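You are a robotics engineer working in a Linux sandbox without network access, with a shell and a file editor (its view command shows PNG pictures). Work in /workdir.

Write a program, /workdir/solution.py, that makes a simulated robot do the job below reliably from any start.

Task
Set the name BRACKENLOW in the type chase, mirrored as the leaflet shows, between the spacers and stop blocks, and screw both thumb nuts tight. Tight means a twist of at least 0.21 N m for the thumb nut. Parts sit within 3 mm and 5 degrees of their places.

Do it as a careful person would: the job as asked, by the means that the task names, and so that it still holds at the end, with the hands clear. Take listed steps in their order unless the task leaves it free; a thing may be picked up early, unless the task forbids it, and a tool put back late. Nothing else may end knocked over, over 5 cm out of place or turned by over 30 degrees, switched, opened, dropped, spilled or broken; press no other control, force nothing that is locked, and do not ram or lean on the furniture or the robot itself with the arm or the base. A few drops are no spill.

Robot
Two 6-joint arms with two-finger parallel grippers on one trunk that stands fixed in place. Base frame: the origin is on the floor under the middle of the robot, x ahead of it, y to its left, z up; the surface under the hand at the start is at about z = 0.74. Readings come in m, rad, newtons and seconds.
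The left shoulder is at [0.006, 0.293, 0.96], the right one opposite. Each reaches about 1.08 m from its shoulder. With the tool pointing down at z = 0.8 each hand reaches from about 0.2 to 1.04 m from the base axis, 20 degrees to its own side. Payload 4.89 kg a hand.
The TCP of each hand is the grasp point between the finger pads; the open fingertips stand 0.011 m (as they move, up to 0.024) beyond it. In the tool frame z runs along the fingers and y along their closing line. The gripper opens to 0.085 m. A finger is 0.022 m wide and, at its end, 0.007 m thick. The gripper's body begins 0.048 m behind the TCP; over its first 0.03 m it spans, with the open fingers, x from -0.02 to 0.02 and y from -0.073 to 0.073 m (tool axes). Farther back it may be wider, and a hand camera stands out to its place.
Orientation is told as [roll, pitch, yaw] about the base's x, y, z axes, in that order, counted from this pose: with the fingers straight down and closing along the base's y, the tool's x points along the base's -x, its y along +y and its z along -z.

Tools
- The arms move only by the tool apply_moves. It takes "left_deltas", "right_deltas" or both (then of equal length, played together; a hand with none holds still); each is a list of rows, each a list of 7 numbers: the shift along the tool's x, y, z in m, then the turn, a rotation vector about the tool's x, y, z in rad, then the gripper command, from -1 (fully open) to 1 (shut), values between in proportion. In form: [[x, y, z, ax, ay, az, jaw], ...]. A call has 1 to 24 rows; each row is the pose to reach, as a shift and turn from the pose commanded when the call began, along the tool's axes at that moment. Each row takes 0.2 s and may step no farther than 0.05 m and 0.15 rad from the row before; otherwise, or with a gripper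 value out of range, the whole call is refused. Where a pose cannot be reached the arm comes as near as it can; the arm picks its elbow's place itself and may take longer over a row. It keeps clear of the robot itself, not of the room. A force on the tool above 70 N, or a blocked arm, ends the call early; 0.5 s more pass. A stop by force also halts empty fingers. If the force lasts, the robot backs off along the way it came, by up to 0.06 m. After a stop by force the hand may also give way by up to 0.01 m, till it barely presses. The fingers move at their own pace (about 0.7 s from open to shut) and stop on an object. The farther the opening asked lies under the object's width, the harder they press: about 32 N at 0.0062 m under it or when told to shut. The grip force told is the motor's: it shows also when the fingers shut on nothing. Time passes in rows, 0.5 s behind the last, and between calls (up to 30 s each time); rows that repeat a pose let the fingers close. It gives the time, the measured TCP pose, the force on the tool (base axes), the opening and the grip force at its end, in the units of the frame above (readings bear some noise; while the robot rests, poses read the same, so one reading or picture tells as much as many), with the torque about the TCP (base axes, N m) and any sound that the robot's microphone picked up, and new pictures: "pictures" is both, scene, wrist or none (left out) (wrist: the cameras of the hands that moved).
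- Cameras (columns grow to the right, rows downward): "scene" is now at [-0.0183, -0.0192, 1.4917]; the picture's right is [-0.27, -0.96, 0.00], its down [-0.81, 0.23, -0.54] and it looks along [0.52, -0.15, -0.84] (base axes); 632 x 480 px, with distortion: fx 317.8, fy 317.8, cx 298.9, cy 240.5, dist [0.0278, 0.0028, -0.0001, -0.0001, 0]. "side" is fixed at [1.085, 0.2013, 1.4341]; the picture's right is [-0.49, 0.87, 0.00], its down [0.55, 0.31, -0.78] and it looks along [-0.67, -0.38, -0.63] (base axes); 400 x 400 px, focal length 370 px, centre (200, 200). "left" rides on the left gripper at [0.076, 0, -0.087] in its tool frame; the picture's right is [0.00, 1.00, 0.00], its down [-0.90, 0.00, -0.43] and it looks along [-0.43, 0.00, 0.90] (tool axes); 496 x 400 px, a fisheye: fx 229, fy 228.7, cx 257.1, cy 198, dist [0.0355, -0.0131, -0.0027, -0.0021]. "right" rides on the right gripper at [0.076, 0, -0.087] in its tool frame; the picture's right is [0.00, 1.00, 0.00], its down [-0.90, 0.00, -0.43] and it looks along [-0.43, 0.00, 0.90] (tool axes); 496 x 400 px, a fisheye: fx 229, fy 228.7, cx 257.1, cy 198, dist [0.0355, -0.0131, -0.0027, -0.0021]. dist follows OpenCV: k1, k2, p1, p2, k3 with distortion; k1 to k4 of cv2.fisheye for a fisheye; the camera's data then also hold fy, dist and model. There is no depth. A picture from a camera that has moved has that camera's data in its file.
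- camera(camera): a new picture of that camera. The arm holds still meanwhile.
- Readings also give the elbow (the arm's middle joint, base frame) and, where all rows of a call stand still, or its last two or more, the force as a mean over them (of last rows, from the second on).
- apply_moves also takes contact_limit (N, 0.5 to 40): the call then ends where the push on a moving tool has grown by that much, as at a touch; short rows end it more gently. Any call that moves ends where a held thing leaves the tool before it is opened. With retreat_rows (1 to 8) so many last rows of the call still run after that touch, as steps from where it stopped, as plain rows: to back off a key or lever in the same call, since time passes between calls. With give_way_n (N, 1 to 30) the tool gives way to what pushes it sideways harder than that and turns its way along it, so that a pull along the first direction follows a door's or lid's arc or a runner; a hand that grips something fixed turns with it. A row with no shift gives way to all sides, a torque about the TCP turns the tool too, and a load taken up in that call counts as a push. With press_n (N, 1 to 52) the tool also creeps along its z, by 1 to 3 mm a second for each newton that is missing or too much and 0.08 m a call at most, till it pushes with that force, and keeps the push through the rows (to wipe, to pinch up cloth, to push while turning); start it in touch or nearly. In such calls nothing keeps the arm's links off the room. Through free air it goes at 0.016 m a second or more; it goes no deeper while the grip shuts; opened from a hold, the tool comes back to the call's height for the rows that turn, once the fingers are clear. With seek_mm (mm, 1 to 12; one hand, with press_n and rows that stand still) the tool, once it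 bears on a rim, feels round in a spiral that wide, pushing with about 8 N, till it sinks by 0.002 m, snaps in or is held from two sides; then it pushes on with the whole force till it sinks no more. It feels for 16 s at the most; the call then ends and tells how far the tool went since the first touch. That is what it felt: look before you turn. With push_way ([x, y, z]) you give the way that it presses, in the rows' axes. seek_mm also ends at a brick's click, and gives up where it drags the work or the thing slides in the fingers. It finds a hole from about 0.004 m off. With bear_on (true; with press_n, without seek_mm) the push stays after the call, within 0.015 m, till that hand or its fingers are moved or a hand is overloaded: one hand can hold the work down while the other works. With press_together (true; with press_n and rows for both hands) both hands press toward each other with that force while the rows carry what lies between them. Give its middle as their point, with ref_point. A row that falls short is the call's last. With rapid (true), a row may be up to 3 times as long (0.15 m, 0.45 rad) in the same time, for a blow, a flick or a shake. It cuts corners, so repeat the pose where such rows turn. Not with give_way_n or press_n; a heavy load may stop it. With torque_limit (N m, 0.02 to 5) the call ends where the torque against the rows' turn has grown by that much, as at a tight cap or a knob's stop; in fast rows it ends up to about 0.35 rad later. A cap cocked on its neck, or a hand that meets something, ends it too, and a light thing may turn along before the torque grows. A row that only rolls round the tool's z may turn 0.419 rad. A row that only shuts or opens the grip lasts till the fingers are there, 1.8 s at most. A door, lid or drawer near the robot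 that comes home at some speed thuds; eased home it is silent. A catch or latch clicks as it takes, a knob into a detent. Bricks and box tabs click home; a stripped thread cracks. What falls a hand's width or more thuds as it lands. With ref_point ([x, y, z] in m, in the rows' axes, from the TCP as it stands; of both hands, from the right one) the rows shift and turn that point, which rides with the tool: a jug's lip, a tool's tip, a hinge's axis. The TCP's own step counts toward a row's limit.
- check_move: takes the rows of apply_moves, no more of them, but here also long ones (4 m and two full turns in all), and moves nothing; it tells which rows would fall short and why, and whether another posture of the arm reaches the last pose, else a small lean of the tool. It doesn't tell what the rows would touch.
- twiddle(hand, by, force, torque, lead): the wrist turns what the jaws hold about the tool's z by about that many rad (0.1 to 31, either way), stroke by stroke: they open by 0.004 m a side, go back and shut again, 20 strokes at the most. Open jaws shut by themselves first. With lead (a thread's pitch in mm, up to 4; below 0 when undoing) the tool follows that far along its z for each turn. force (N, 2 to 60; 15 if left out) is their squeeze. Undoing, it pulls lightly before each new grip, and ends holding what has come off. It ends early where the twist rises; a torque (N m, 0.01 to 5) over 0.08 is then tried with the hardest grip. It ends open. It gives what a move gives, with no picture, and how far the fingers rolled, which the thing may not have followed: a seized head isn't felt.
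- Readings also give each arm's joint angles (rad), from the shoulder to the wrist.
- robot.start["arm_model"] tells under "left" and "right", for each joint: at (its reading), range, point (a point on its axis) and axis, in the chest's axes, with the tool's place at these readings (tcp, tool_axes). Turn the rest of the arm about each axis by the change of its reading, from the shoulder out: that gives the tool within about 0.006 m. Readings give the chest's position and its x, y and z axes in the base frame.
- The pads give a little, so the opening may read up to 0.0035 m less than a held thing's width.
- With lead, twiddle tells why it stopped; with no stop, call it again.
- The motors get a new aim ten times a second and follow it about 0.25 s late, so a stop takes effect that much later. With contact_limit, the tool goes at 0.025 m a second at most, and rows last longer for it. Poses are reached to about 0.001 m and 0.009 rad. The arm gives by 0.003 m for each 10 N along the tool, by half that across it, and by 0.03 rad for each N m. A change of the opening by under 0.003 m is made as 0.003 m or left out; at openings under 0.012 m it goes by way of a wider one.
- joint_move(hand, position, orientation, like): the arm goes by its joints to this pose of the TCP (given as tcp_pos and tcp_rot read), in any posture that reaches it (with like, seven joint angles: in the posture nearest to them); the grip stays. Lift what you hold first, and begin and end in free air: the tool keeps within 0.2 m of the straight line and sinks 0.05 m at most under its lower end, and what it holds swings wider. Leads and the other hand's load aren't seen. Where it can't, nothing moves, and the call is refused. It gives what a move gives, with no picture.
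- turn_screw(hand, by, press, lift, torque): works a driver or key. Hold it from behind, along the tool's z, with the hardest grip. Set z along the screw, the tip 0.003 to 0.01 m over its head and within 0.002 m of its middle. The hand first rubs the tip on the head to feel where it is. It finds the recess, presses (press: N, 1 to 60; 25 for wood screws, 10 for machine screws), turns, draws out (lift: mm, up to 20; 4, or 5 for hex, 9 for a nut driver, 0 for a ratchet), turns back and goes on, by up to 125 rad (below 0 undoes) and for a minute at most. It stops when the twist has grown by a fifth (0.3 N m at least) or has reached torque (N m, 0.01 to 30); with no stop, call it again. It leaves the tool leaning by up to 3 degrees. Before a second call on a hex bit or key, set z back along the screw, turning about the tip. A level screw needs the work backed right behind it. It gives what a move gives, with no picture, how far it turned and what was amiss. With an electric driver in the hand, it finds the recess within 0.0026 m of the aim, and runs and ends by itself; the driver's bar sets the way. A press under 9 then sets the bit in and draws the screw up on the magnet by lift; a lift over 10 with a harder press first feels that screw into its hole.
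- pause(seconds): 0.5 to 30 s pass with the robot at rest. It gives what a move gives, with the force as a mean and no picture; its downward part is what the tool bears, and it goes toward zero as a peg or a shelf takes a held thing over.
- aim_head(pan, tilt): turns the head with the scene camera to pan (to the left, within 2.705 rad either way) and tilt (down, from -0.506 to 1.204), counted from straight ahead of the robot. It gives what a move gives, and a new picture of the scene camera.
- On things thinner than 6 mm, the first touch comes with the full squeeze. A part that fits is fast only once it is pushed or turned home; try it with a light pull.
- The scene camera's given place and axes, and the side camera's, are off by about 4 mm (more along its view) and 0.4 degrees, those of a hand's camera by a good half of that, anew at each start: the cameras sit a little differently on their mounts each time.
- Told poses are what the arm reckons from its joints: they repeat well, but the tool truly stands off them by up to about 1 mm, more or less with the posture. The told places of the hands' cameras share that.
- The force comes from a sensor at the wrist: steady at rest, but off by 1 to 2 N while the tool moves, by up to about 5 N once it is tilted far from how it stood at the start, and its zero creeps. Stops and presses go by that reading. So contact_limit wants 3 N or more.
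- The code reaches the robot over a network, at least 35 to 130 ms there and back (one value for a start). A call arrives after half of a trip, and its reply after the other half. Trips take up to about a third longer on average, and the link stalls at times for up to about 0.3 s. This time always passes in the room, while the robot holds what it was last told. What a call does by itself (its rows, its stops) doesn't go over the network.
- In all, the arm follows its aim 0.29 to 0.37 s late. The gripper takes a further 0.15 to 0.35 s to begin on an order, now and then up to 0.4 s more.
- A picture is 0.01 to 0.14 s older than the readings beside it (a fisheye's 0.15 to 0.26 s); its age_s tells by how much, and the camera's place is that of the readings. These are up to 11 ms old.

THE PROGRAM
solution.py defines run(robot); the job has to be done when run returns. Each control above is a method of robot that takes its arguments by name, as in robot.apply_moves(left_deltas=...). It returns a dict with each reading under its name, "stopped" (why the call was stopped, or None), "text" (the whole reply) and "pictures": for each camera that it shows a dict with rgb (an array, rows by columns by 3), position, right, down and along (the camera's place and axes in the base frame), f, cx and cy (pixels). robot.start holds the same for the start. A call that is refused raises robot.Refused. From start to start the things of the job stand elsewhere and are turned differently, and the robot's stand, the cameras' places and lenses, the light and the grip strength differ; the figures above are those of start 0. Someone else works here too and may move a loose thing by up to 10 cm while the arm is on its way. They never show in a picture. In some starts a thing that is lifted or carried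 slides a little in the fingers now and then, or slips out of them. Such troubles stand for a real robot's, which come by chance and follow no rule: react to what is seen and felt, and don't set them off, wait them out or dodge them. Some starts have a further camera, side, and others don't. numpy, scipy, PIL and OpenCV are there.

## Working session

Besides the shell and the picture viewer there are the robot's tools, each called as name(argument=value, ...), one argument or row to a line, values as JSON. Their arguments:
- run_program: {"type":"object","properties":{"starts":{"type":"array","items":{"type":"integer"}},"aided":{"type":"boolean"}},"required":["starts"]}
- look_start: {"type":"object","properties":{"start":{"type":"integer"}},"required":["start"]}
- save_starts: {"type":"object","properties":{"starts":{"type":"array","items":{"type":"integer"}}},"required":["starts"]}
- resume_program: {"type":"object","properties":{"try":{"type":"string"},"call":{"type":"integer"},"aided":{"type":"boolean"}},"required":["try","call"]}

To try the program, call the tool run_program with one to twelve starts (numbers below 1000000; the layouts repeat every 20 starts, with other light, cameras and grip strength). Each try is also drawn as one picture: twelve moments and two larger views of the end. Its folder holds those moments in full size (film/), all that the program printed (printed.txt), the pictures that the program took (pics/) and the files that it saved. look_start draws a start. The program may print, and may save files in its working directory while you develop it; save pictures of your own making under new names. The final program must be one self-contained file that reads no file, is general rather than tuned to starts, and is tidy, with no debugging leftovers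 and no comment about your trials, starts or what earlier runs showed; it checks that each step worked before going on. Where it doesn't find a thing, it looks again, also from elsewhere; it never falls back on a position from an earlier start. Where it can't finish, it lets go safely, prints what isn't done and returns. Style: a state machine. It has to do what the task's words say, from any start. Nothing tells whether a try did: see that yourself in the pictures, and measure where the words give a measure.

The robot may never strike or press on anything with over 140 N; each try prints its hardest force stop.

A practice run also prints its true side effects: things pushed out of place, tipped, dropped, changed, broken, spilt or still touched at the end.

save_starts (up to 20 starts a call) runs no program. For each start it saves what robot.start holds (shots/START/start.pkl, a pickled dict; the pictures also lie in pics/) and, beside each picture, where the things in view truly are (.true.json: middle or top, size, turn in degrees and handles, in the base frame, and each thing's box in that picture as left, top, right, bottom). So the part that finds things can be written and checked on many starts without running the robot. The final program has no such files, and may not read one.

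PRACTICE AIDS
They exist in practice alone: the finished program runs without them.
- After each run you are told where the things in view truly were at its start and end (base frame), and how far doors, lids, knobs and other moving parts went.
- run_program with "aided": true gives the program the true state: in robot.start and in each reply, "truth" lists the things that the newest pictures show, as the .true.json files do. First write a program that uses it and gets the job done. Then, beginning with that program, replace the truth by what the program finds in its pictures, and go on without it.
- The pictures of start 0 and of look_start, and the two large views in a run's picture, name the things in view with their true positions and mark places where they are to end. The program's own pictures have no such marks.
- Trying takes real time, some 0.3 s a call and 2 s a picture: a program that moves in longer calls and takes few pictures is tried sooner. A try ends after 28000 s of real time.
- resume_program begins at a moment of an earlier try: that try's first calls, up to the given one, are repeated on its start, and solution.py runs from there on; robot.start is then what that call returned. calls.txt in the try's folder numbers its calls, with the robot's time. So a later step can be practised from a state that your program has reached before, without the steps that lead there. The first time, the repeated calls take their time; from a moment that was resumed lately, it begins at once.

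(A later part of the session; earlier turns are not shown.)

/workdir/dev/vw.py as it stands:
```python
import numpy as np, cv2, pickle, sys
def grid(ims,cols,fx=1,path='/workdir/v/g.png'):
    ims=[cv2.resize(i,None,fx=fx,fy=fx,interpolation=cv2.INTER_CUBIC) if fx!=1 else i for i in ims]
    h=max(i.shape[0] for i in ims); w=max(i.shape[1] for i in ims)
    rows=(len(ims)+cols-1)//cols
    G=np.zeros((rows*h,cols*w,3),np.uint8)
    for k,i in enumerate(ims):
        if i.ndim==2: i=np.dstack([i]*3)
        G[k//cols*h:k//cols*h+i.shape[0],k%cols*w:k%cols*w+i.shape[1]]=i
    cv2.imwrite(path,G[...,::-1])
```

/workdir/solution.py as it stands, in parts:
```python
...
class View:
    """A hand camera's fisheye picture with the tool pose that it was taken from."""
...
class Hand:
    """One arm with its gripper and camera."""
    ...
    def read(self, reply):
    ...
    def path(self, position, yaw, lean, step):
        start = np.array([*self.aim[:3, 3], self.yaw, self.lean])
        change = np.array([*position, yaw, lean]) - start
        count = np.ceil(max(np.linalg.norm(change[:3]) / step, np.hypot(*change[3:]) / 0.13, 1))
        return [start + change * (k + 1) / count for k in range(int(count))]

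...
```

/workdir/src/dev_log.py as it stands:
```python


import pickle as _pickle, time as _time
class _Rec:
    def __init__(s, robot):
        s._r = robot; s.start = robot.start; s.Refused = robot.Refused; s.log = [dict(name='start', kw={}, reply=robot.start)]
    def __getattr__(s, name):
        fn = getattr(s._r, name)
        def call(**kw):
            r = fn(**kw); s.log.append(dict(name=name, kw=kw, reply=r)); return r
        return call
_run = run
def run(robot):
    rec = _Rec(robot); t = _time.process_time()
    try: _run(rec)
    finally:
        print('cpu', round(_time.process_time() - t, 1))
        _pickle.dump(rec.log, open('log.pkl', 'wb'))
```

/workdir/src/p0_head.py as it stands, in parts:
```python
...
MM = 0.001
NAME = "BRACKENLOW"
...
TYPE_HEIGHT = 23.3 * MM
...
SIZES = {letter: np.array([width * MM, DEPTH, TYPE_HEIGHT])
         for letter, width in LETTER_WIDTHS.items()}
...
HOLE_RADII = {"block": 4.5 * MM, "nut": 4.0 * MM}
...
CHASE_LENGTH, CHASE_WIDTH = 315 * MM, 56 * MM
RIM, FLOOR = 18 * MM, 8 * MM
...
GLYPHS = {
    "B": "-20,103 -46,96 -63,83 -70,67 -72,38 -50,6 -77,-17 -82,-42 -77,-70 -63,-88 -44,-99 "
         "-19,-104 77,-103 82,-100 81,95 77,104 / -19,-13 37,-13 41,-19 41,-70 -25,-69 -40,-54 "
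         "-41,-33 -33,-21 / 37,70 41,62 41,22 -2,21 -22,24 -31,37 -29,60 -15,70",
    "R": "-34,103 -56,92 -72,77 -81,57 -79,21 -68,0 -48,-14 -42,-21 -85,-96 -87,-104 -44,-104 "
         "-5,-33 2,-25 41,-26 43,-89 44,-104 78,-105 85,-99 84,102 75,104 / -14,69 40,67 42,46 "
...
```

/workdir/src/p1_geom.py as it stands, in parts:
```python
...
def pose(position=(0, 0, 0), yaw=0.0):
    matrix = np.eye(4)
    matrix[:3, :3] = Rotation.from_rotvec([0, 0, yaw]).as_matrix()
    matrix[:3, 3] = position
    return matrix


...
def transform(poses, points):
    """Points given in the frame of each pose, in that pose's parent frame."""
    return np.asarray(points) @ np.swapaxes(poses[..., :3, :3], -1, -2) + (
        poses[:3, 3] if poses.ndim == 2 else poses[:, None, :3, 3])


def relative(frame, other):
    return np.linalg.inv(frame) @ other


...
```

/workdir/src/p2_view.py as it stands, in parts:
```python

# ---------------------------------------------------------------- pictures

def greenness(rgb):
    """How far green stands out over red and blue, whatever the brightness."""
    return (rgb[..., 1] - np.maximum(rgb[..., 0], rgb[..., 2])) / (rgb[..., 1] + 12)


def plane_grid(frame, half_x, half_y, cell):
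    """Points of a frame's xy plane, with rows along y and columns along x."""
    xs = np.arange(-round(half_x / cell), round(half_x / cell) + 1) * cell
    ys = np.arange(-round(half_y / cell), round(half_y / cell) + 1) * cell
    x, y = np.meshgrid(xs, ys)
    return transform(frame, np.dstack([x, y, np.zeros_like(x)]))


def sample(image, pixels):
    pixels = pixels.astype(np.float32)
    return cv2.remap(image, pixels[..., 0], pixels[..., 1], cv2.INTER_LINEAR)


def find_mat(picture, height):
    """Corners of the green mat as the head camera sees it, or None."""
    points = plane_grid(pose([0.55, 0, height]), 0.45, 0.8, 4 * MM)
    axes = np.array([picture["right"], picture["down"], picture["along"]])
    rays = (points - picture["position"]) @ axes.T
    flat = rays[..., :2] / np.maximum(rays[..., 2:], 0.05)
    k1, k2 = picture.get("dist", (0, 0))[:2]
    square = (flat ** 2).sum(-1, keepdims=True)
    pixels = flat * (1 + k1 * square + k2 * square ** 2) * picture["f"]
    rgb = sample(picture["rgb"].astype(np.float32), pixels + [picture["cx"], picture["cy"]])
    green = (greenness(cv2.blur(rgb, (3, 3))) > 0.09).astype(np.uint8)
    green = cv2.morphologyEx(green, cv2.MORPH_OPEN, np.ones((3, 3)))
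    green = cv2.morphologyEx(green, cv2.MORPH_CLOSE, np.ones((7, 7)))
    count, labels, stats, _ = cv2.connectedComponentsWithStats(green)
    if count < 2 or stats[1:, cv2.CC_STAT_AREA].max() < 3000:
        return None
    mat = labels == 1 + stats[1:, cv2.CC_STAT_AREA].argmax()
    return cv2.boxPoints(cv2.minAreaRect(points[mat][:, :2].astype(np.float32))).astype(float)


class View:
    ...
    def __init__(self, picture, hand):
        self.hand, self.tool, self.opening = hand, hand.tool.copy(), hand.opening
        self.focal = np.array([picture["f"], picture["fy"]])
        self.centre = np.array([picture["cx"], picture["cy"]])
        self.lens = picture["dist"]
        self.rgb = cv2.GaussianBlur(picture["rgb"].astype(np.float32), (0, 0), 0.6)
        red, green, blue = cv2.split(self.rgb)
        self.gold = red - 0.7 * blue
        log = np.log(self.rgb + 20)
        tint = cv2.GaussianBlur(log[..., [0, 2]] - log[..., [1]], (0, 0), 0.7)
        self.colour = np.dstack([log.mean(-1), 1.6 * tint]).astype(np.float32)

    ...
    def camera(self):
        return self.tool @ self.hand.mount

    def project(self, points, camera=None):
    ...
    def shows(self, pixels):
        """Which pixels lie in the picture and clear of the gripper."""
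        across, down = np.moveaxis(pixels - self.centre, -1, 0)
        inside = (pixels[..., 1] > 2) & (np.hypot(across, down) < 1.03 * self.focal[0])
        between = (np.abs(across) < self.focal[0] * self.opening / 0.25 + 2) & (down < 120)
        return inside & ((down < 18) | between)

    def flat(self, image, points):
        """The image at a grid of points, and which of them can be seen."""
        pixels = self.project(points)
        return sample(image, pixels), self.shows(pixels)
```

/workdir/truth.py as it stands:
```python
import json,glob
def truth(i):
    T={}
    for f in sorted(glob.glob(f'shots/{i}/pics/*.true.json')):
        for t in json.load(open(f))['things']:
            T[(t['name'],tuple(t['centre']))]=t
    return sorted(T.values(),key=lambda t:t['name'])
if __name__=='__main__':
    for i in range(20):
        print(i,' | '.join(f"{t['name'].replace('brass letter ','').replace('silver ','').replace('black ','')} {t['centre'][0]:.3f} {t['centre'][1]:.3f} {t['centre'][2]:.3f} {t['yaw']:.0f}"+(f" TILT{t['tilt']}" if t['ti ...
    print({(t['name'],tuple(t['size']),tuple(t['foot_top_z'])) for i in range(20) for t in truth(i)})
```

```bash
cd /workdir; cat > build.sh <<'E'
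#!/bin/bash
cd /workdir
cat src/p[0-9]*.py > solution.py
if [ "$1" = dev ]; then cat src/dev_log.py >> solution.py; fi
python -m py_compile solution.py && wc -l solution.py
E
chmod +x build.sh
cat > dev/ds.py <<'E'
import pickle,sys,numpy as np,cv2,glob,time
sys.path.insert(0,'/workdir'); sys.path.insert(0,'/workdir/dev')
from vw import grid
from truth import truth
import os; os.chdir('/workdir')
for f in sorted(glob.glob('/workdir/src/p[0-9]*.py')): exec(compile(open(f).read(),f,'exec'))
class FakeRobot:
    def __init__(s,start): s.start=start
def load(run):
    log=pickle.load(open(f'/workdir/runs/{run}/log.pkl','rb'))
    rb=FakeRobot(log[0]['reply']); H={s:Hand(rb,s) for s in ('right','left')}
    views=[]
    for i,e in enumerate(log[1:],1):
        r=e['reply']
        for s in H:
            if s in r.get('pictures',{}):
                H[s].read(r); v=View(r['pictures'][s],H[s]); v.call=i; v.raw=r['pictures'][s]['rgb']; v.truth=r.get('truth'); views.append(v)
    return log,H,views
E
python - <<'E'
import sys; sys.path.insert(0,'/workdir/dev')
from ds import *
log,H,V=load('009_start3')
print(len(V),[ (v.hand.side,v.tool[:3,3].round(3).tolist()) for v in V])
grid([v.raw for v in V[:12]],4)
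E
python truth.py | cut -c1-600 | head -5
```

```text
16 [('right', [0.688, -0.324, 0.846]), ('right', [0.577, -0.324, 0.846]), ('right', [0.467, -0.324, 0.846]), ('right', [0.357, -0.325, 0.846]), ('right', [0.357, -0.178, 0.846]), ('right', [0.468, -0.178, 0.846]), ('right', [0.577, -0.178, 0.846]), ('right', [0.687, -0.178, 0.846]), ('right', [0.53, -0.244, 0.846]), ('right', [0.53, -0.093, 0.846]), ('right', [0.456, -0.158, 0.846]), ('left', [0.606, -0.168, 0.846]), ('left', [0.536, -0.093, 0.847]), ('left', [0.53, -0.244, 0.846]), ('left', [0.455, -0.171, 0.846]), ('left', [0.26, -0.37, 0.846])]
0 stop block 0.514 -0.287 0.755 173 | stop block 0.351 -0.249 0.755 -162 | a 0.300 -0.039 0.755 158 | b 0.520 -0.115 0.755 -179 | c 0.645 -0.039 0.755 157 | e 0.374 -0.095 0.755 160 | k 0.640 -0.188 0.755 -153 | l 0.552 -0.031 0.755 -164 | n 0.380 -0.037 0.755 -180 | o 0.576 -0.088 0.755 174 | r 0.493 -0.045 0.755 14 | w 0.426 -0.037 0.755 154 | spacer 0.485 -0.122 0.753 -2 | spacer 0.430 -0.091 0.753 55 | thumb nut 0.640 -0.276 0.750 161 | type chase 0.445 -0.237 0.765 178
1 stop block 0.635 -0.183 0.755 -168 | stop block 0.300 -0.253 0.755 -152 | a 0.341 -0.055 0.755 -178 | b 0.513 -0.108 0.755 -174 | c 0.619 -0.057 0.755 -58 | e 0.297 -0.065 0.755 152 | k 0.649 -0.104 0.755 178 | l 0.578 -0.027 0.755 180 | n 0.349 -0.100 0.755 46 | o 0.576 -0.093 0.755 -3 | r 0.507 -0.045 0.755 178 | w 0.439 -0.045 0.755 -163 | spacer 0.473 -0.100 0.753 -159 | spacer 0.413 -0.123 0.753 166 | thumb nut 0.637 -0.238 0.750 -165 | type chase 0.439 -0.241 0.765 -178
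2 stop block 0.639 -0.174 0.755 -172 | stop block 0.280 -0.208 0.755 -173 | a 0.280 -0.028 0.755 -167 | b 0.472 -0.060 0.755 -174 | c 0.644 -0.042 0.755 169 | e 0.360 -0.050 0.755 -163 | k 0.649 -0.098 0.755 -146 | l 0.601 -0.064 0.755 53 | n 0.251 -0.144 0.755 -166 | o 0.569 -0.108 0.755 178 | r 0.534 -0.040 0.755 163 | w 0.363 -0.110 0.755 180 | spacer 0.477 -0.108 0.753 149 | spacer 0.422 -0.069 0.753 -151 | thumb nut 0.660 -0.268 0.750 159 | type chase 0.464 -0.231 0.765 -177
3 stop block 0.512 -0.345 0.755 -150 | stop block 0.393 -0.330 0.755 150 | a 0.264 -0.187 0.755 170 | b 0.535 -0.224 0.755 -176 | c 0.620 -0.145 0.755 -178 | e 0.315 -0.190 0.755 -177 | k 0.635 -0.266 0.755 -154 | l 0.577 -0.143 0.755 -176 | n 0.362 -0.131 0.755 171 | o 0.578 -0.190 0.755 -155 | r 0.526 -0.131 0.755 -38 | w 0.361 -0.206 0.755 -144 | spacer 0.494 -0.196 0.753 98 | spacer 0.450 -0.205 0.753 -166 | thumb nut 0.652 -0.340 0.750 131 | type chase 0.441 -0.338 0.765 179
4 stop block 0.488 -0.282 0.755 -160 | stop block 0.291 -0.275 0.755 -166 | a 0.269 -0.090 0.755 136 | b 0.510 -0.098 0.755 163 | c 0.622 -0.026 0.755 -157 | e 0.325 -0.029 0.755 151 | k 0.642 -0.173 0.755 -127 | l 0.574 -0.059 0.755 -161 | n 0.390 -0.044 0.755 170 | o 0.573 -0.115 0.755 -177 | r 0.502 -0.035 0.755 -146 | w 0.371 -0.104 0.755 64 | spacer 0.457 -0.078 0.753 177 | spacer 0.475 -0.139 0.753 177 | thumb nut 0.639 -0.282 0.750 155 | type chase 0.428 -0.251 0.765 -179
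```

View /workdir/v/g.png

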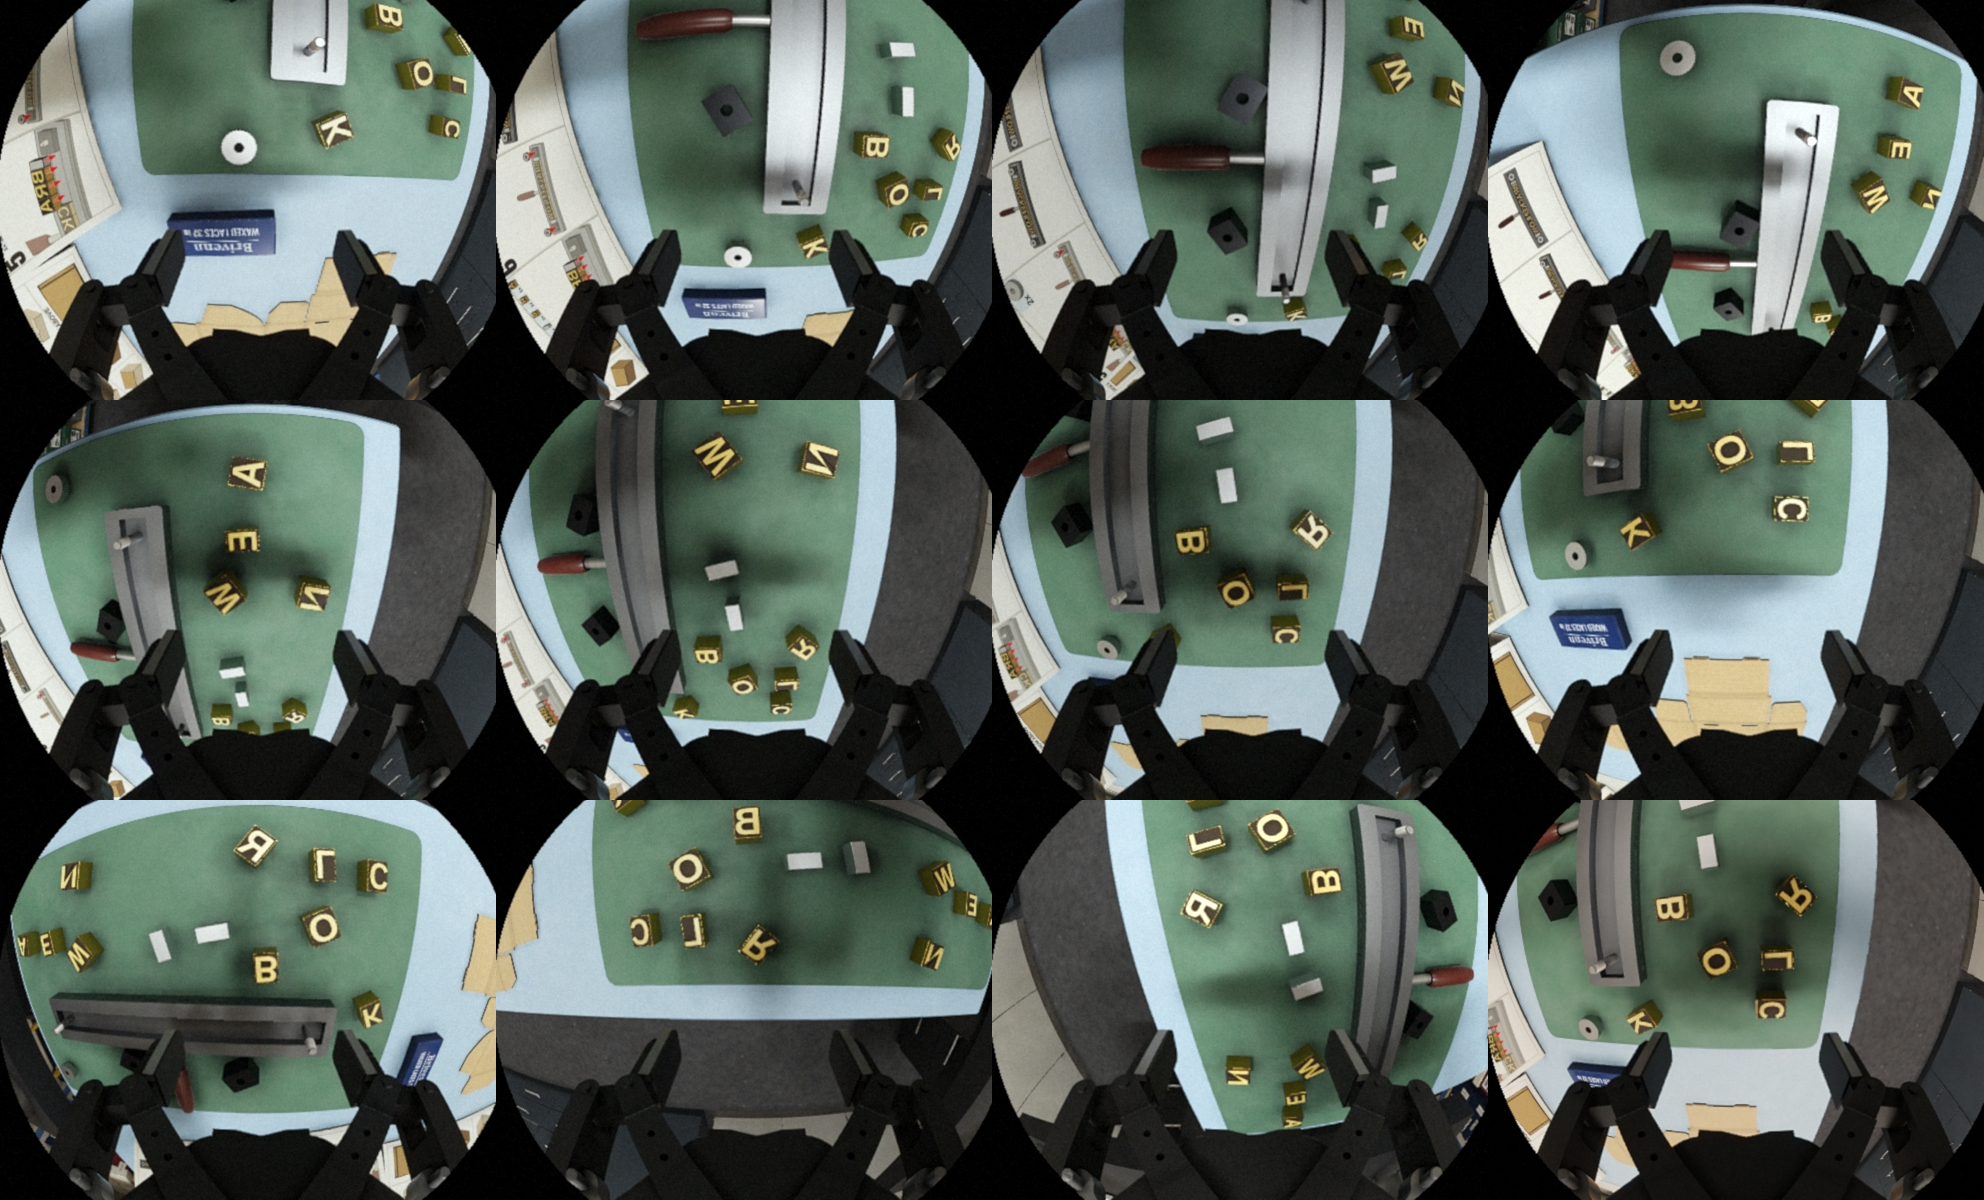

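```bash
cd /workdir; python - <<'E'
import sys; sys.path.insert(0,'/workdir/dev')
from ds import *
ims=[]
for s in (1,6,8,13,17):
    log,H,V=load(f'009_start{s}')
    ims+=[V[i].raw for i in (1,3,6,15)]
grid(ims,4,0.9)
E
```

```text
(no output)
```

View /workdir/v/g.png

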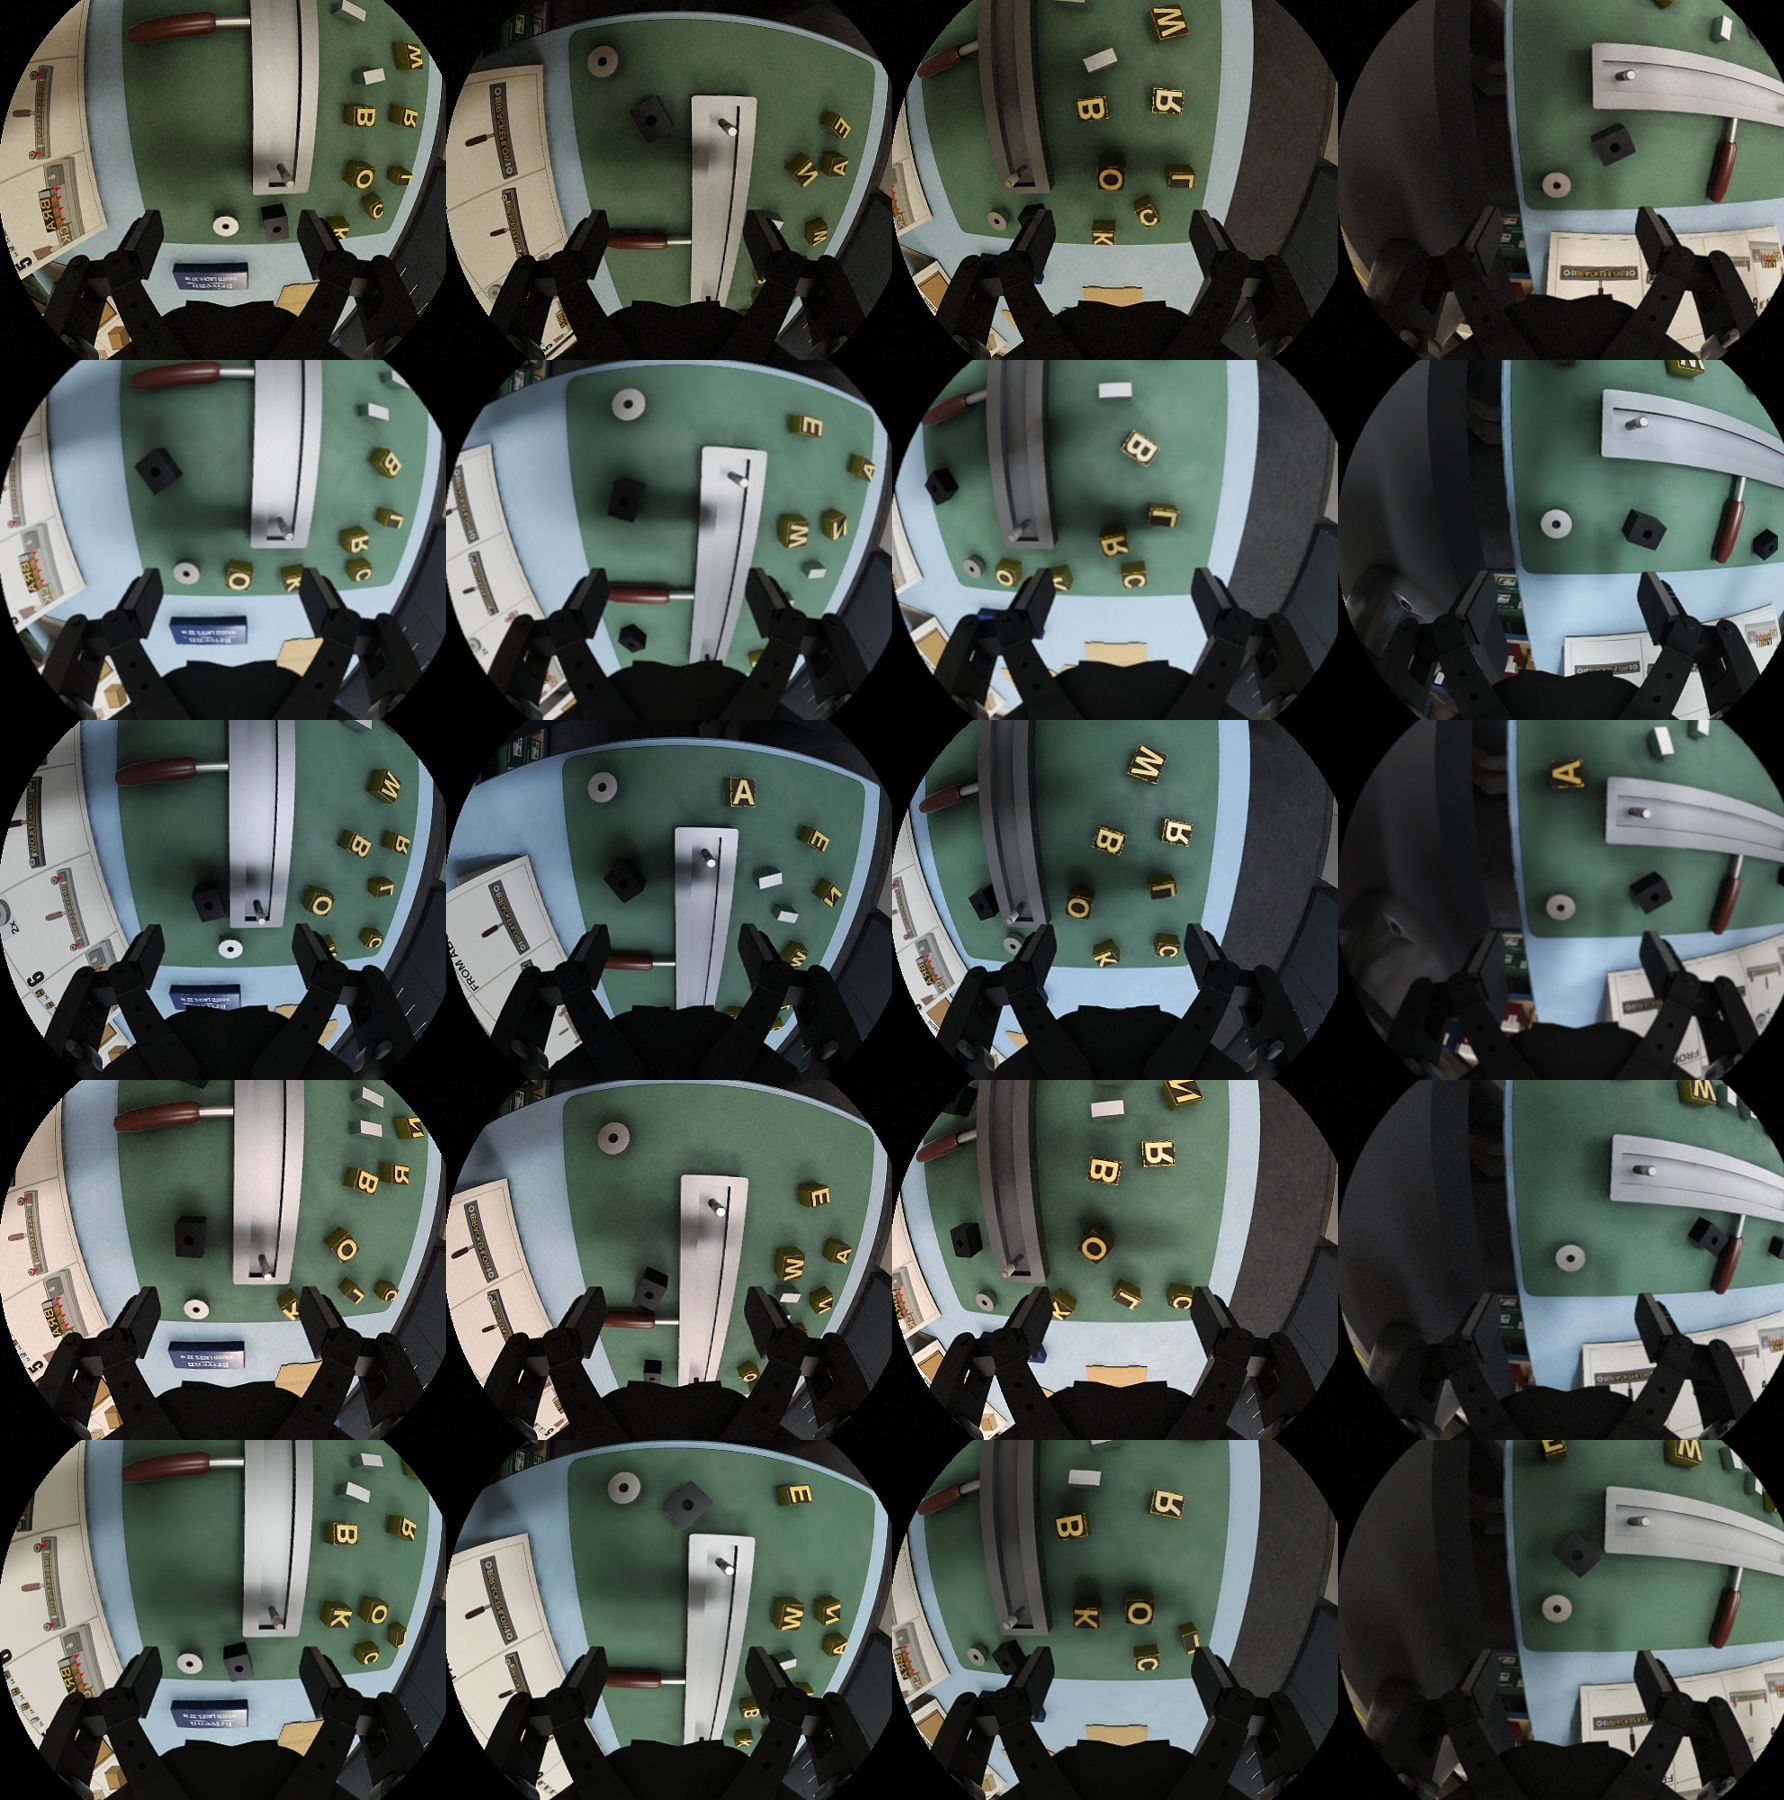

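```bash
cd /workdir; cat > src/p3_model.py <<'E'


# ---------------------------------------------------------------- models

class Glyph:
    """The bright face of a letter, to be correlated with pictures."""

    REACH, TURNS = 16, 48

    def __init__(self, letter):
        self.image = np.zeros((161, 161), np.float32)
        rings = [np.array([point.split(",") for point in ring.split()], float)
                 for ring in GLYPHS[letter].split("/")]
        cv2.fillPoly(self.image, [np.int32((ring / 2.5 + 80) * 16) for ring in rings], 1, shift=4)
        self.image = cv2.GaussianBlur(self.image, (0, 0), 2)
        self.half = SIZES[letter] / 2 - [0.5 * MM, 0.5 * MM, 0]
        self.points = plane_grid(pose([0, 0, self.half[2]]), *self.half[:2], MM).reshape(-1, 3)
        self.values = self.ink(self.points[None])[0]

    def ink(self, points):
        return sample(self.image, points[..., :2] / (0.25 * MM) + 80)

    def templates(self):
        """For each turn, the normalised glyph and its extent on a millimetre grid."""
        for turn in np.arange(self.TURNS) * 2 * np.pi / self.TURNS:
            points = plane_grid(pose(yaw=-turn), self.REACH * MM, self.REACH * MM, MM)
            extent = (np.abs(points[..., :2]) <= self.half[:2]).all(-1)
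            ink = extent * (self.ink(points) - self.ink(points)[extent].mean())
            yield ink.ravel() / np.linalg.norm(ink), extent.ravel()

    def score(self, view, poses):
        gold, seen = view.flat(view.gold, transform(poses, self.points))
        count = seen.sum(-1, keepdims=True) + 1e-6
        gold, ink = (seen * (values - (seen * values).sum(-1, keepdims=True) / count)
                     for values in (gold, self.values))
        spread = np.sqrt(((gold ** 2).sum(-1) + 9 * count[:, 0]) * (ink ** 2).sum(-1))
        return (gold * ink).sum(-1) / (spread + 1e-6) * np.minimum(2 * seen.mean(-1), 1)


class Solid:
    """The edges of a body, to be matched with colour steps in pictures."""

    def __init__(self, edges, spacing):
        rows = []
        for start, end, face, other_face in edges:
            length = np.linalg.norm(end - start)
            count = max(round(length / spacing), 1)
            rows += [(start + (end - start) * (k + 0.5) / count, (end - start) / length,
                      face, other_face) for k in range(count)]
        self.points, self.directions, *self.faces = map(np.array, zip(*rows))

    def contrasts(self, view, poses, width):
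        """The colour step across each edge point, and how much each one counts."""
        pixels = view.project(transform(poses, self.points))
        along = view.project(transform(poses, self.points + MM * self.directions)) - pixels
        across = along[..., ::-1] * [-width, width]
        across /= np.linalg.norm(along, axis=-1, keepdims=True) + 1e-9
        step = sample(view.colour, pixels + across) - sample(view.colour, pixels - across)
        step = np.linalg.norm(step, axis=-1)
        sight = relative(poses, view.camera)[:, None, :3, 3] - self.points
        facing = sum(((sight * face).sum(-1) > 0).astype(int) for face in self.faces)
        return step / (step + 0.25), np.array([0, 1, 0.5])[facing] * view.shows(pixels)

    def score(self, view, poses, width=0.9):
        contrast, weight = self.contrasts(view, poses, width)
        return (contrast * weight).sum(-1) / np.maximum(weight.sum(-1), 12)


def rim_edges(corners, height, up):
    """The level edges where the wall round anticlockwise corners meets a face."""
    corners = np.c_[corners, np.full(len(corners), height)]
    for start, end in zip(corners, np.roll(corners, -1, 0)):
        yield start, end, np.cross(end - start, [0, 0, 1]), np.array([0, 0, up])


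def rectangle(length, width):
    return np.array([[1, -1], [1, 1], [-1, 1], [-1, -1]]) * [length / 2, width / 2]


def circle(radius, count):
    angles = np.arange(count) * 2 * np.pi / count
    return radius * np.c_[np.cos(angles), np.sin(angles)]


def part_edges(kind):
    length, depth, height = SIZES[kind]
    corners = circle(length / 2, 32) if kind == "nut" else rectangle(length, depth)
    for up in (1, -1):
        yield from rim_edges(corners, up * height / 2, up)
        if kind in HOLE_RADII:
            for start, end, _, face in rim_edges(circle(HOLE_RADII[kind], 12), up * height / 2, up):
                yield start, end, face, np.zeros(3)
    if kind != "nut":
        for x, y in corners:
            yield (np.array([x, y, -height / 2]), np.array([x, y, height / 2]),
                   np.array([x, 0, 0]), np.array([0, y, 0]))


GLYPH_MODELS = {letter: Glyph(letter) for letter in NAME}
SOLIDS = {kind: Solid(part_edges(kind), 2.5 * MM) for kind in SIZES}
SOLIDS["chase"] = Solid([*rim_edges(rectangle(CHASE_LENGTH, CHASE_WIDTH), RIM, 1),
                         *rim_edges(rectangle(CHASE_LENGTH, CHASE_WIDTH), 0, -1)], 4 * MM)
INKS, EXTENTS = (np.array(column, np.float32).T for column in zip(
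    *(template for glyph in GLYPH_MODELS.values() for template in glyph.templates())))


def read_letter(view, top, reach=7):
    """The letter whose face is seen near a point: its name, pose and likeness."""
    side = 2 * Glyph.REACH + 1
    half = (Glyph.REACH + reach) * MM
    patch, _ = view.flat(view.gold, plane_grid(pose(top), half, half, MM))
    windows = np.lib.stride_tricks.sliding_window_view(patch, (side, side)).reshape(-1, side ** 2)
    counts = EXTENTS.sum(0)
    spread = windows ** 2 @ EXTENTS - (windows @ EXTENTS) ** 2 / counts + 9 * counts
    likeness = (windows @ INKS / np.sqrt(spread)).reshape(2 * reach + 1, 2 * reach + 1, len(NAME), -1)
    row, column, index, turn = np.unravel_index(likeness.argmax(), likeness.shape)
    centre = top + np.array([(column - reach) * MM, (row - reach) * MM, -TYPE_HEIGHT / 2])
    return NAME[index], pose(centre, turn * 2 * np.pi / Glyph.TURNS), float(likeness.max())
E
cat > dev/t1.py <<'E'
from ds import *
ims=[]
for s in (1,3,6,8,13,17):
    log,H,V=load(f'009_start{s}')
    mat=find_mat(log[0]['reply']['pictures']['scene'],0.743)
    c=mat.mean(0)
    pts=plane_grid(pose([c[0],c[1],0.743+0.009]),0.3,0.24,1.5*MM)
    n=np.zeros(pts.shape[:2]); gmax=np.full(pts.shape[:2],-1.0)
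    t=time.time()
    for v in V[:8]:
        rgb,seen=v.flat(v.rgb,pts)
        d=pts-v.camera[:3,3]; seen&=np.hypot(d[...,0],d[...,1])<1.1*-d[...,2]
        g=greenness(cv2.blur(rgb,(2,2)))
        gmax=np.where(seen,np.maximum(gmax,g),gmax); n+=seen
    print(time.time()-t, np.median(gmax[60:-60,60:-60]))
    ims.append(np.uint8(np.clip(gmax/0.3,0,1)*255)[::-1])
grid(ims,3,1.5)
E
cd dev; python t1.py
```

```text
0.10662984848022461 0.1687784045934677
0.08184504508972168 0.16430559754371643
0.08184218406677246 0.12952587008476257
0.08413863182067871 0.09490067511796951
0.09988760948181152 0.16610494256019592
0.10851788520812988 0.1764267534017563
```

View /workdir/v/g.png

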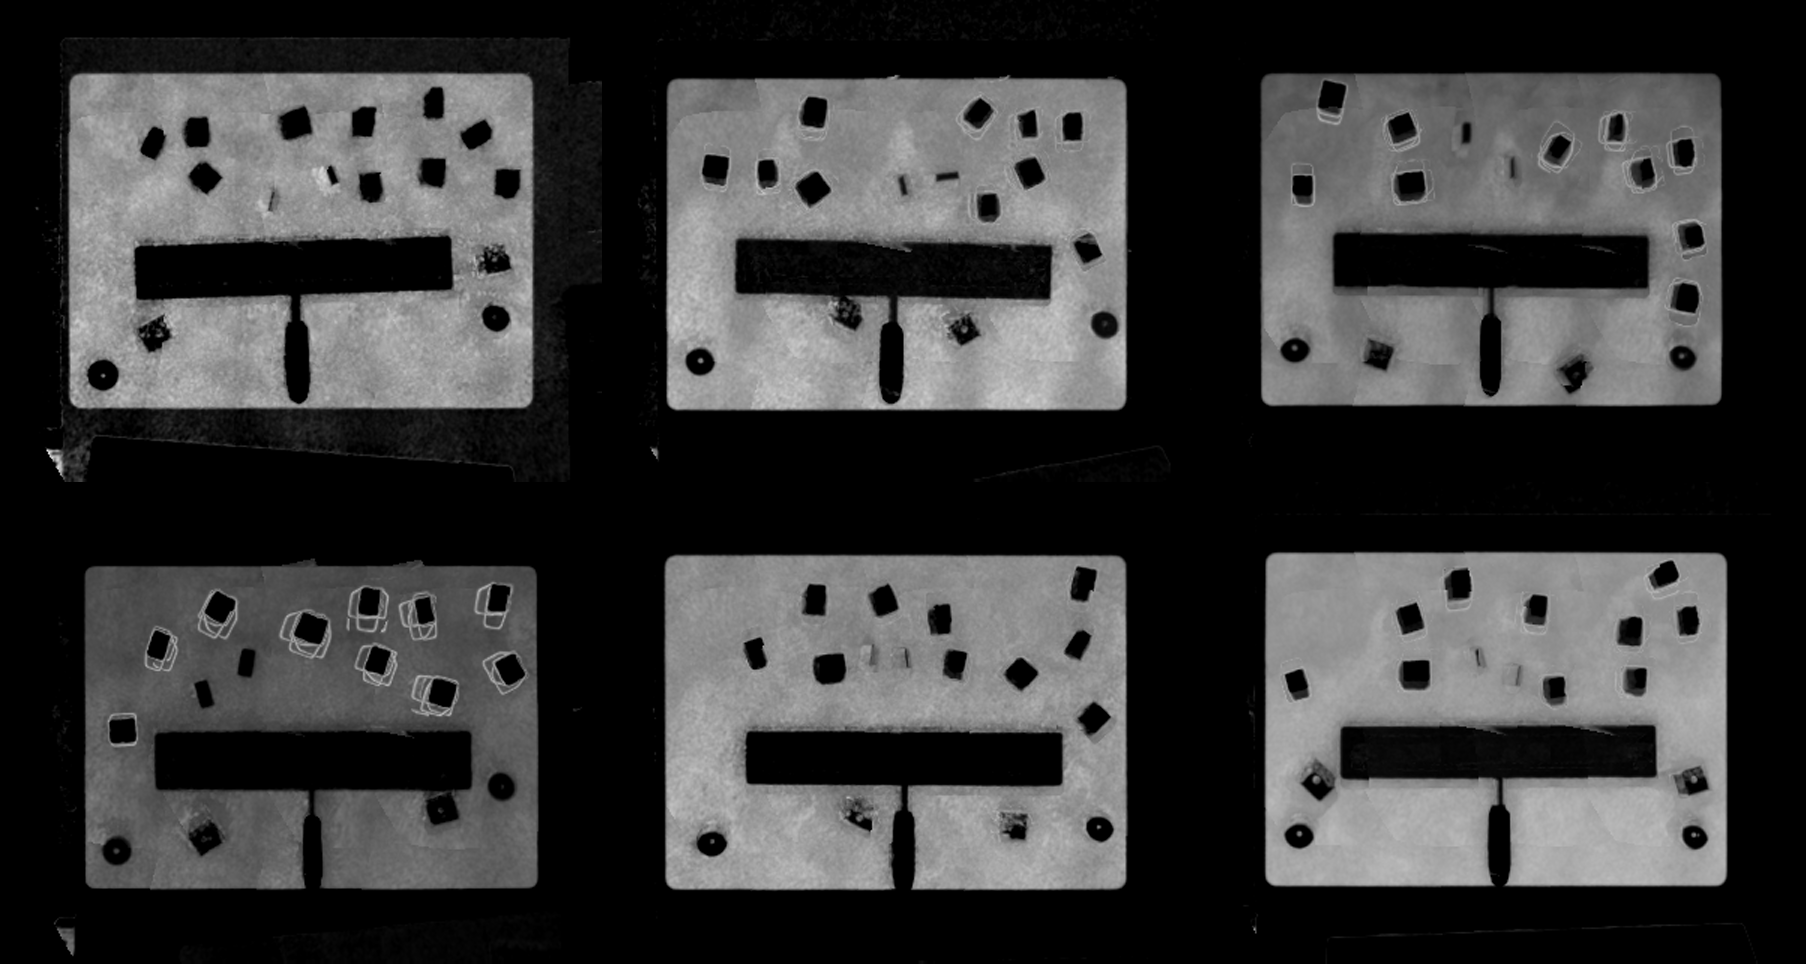

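```bash
cd /workdir; python - <<'E'
import re
s=open('src/p2_view.py').read()
s=s.replace('''def greenness(rgb):''','''def balanced(picture):
    """The picture with its colours scaled so that the green mat looks as it should."""
    rgb = cv2.GaussianBlur(picture["rgb"].astype(np.float32), (0, 0), 0.6)
    red, green, blue = cv2.split(np.log(rgb + 3))
    on_mat = (green - (red + blue) / 2 > 0.18) & (np.abs(red - blue) < 0.7) & (green > 3.6)
    if on_mat.sum() < 1500:
        return rgb
    return rgb * (MAT_COLOUR / np.median(rgb[on_mat], 0)).astype(np.float32)


def greenness(rgb):''')
s=s.replace('''sample(picture["rgb"].astype(np.float32), pixels''','''sample(balanced(picture), pixels''')
s=s.replace('''cv2.GaussianBlur(picture["rgb"].astype(np.float32), (0, 0), 0.6)
        red, green, blue = cv2.split(self.rgb)''','''balanced(picture)
        red, green, blue = cv2.split(self.rgb)''')
s=s.replace("> 0.09).astype","> 0.12).astype")
s=s.replace('''---- pictures

''','''---- pictures

MAT_COLOUR = np.array([70, 105, 76])


''')
open('src/p2_view.py','w').write(s)
E
cat > dev/t1.py <<'E'
from ds import *
ims=[]
for i in range(20):
    st=pickle.load(open(f'shots/{i}/start.pkl','rb'))
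    m=find_mat(st['pictures']['scene'],0.743); print(i,m.min(0).round(3),np.ptp(m,axis=0).round(3),end=' | ')
for s in (1,3,6,8,13,17):
    log,H,V=load(f'009_start{s}')
    mat=find_mat(log[0]['reply']['pictures']['scene'],0.743)
    c=mat.mean(0)
    pts=plane_grid(pose([c[0],c[1],0.743+0.020]),0.3,0.24,1.5*MM)
    n=np.zeros(pts.shape[:2])+1e-9; tot=np.zeros(pts.shape)
    t=time.time()
    for v in V[:8]:
        rgb,seen=v.flat(v.rgb,pts)
        d=pts-v.camera[:3,3]; w=seen*(d[...,2]/np.linalg.norm(d,axis=-1))**16
        tot+=w[...,None]*rgb; n+=w
    rgb=tot/n[...,None]
    ims.append(np.uint8(np.clip(rgb,0,255))[::-1])
    ims.append(np.uint8(np.clip(greenness(rgb)/0.35,0,1)*255)[::-1])
grid(ims,4,1.2)
E
cd dev; python t1.py
```

```text
0 [ 0.214 -0.332] [0.468 0.34 ] | 1 [ 0.214 -0.332] [0.464 0.34 ] | 2 [ 0.206 -0.34 ] [0.472 0.344] | 3 [ 0.198 -0.54 ] [0.492 0.456] | 4 [ 0.1   -0.834] [0.919 0.474] | 5 [ 0.21  -0.332] [0.468 0.344] | 6 [ 0.218 -0.8  ] [0.488 0.764] | 7 [ 0.206 -0.336] [0.472 0.348] | 8 [ 0.202 -0.436] [0.472 0.352] | 9 [ 0.214 -0.336] [0.472 0.344] | 10 [ 0.218 -0.344] [0.472 0.348] | 11 [ 0.218 -0.34 ] [0.476 0.348] | 12 [ 0.21  -0.328] [0.468 0.34 ] | 13 [ 0.214 -0.34 ] [0.476 0.348] | 14 [ 0.222 -0.332] [0.476 0.348] | 15 [ 0.214 -0.324] [0.472 0.348] | 16 [ 0.222 -0.344] [0.468 0.344] | 17 [ 0.218 -0.336] [0.468 0.34 ] | 18 [ 0.21  -0.328] [0.468 0.34 ] | 19 [ 0.072 -0.849] [0.956 0.48 ] | 
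```

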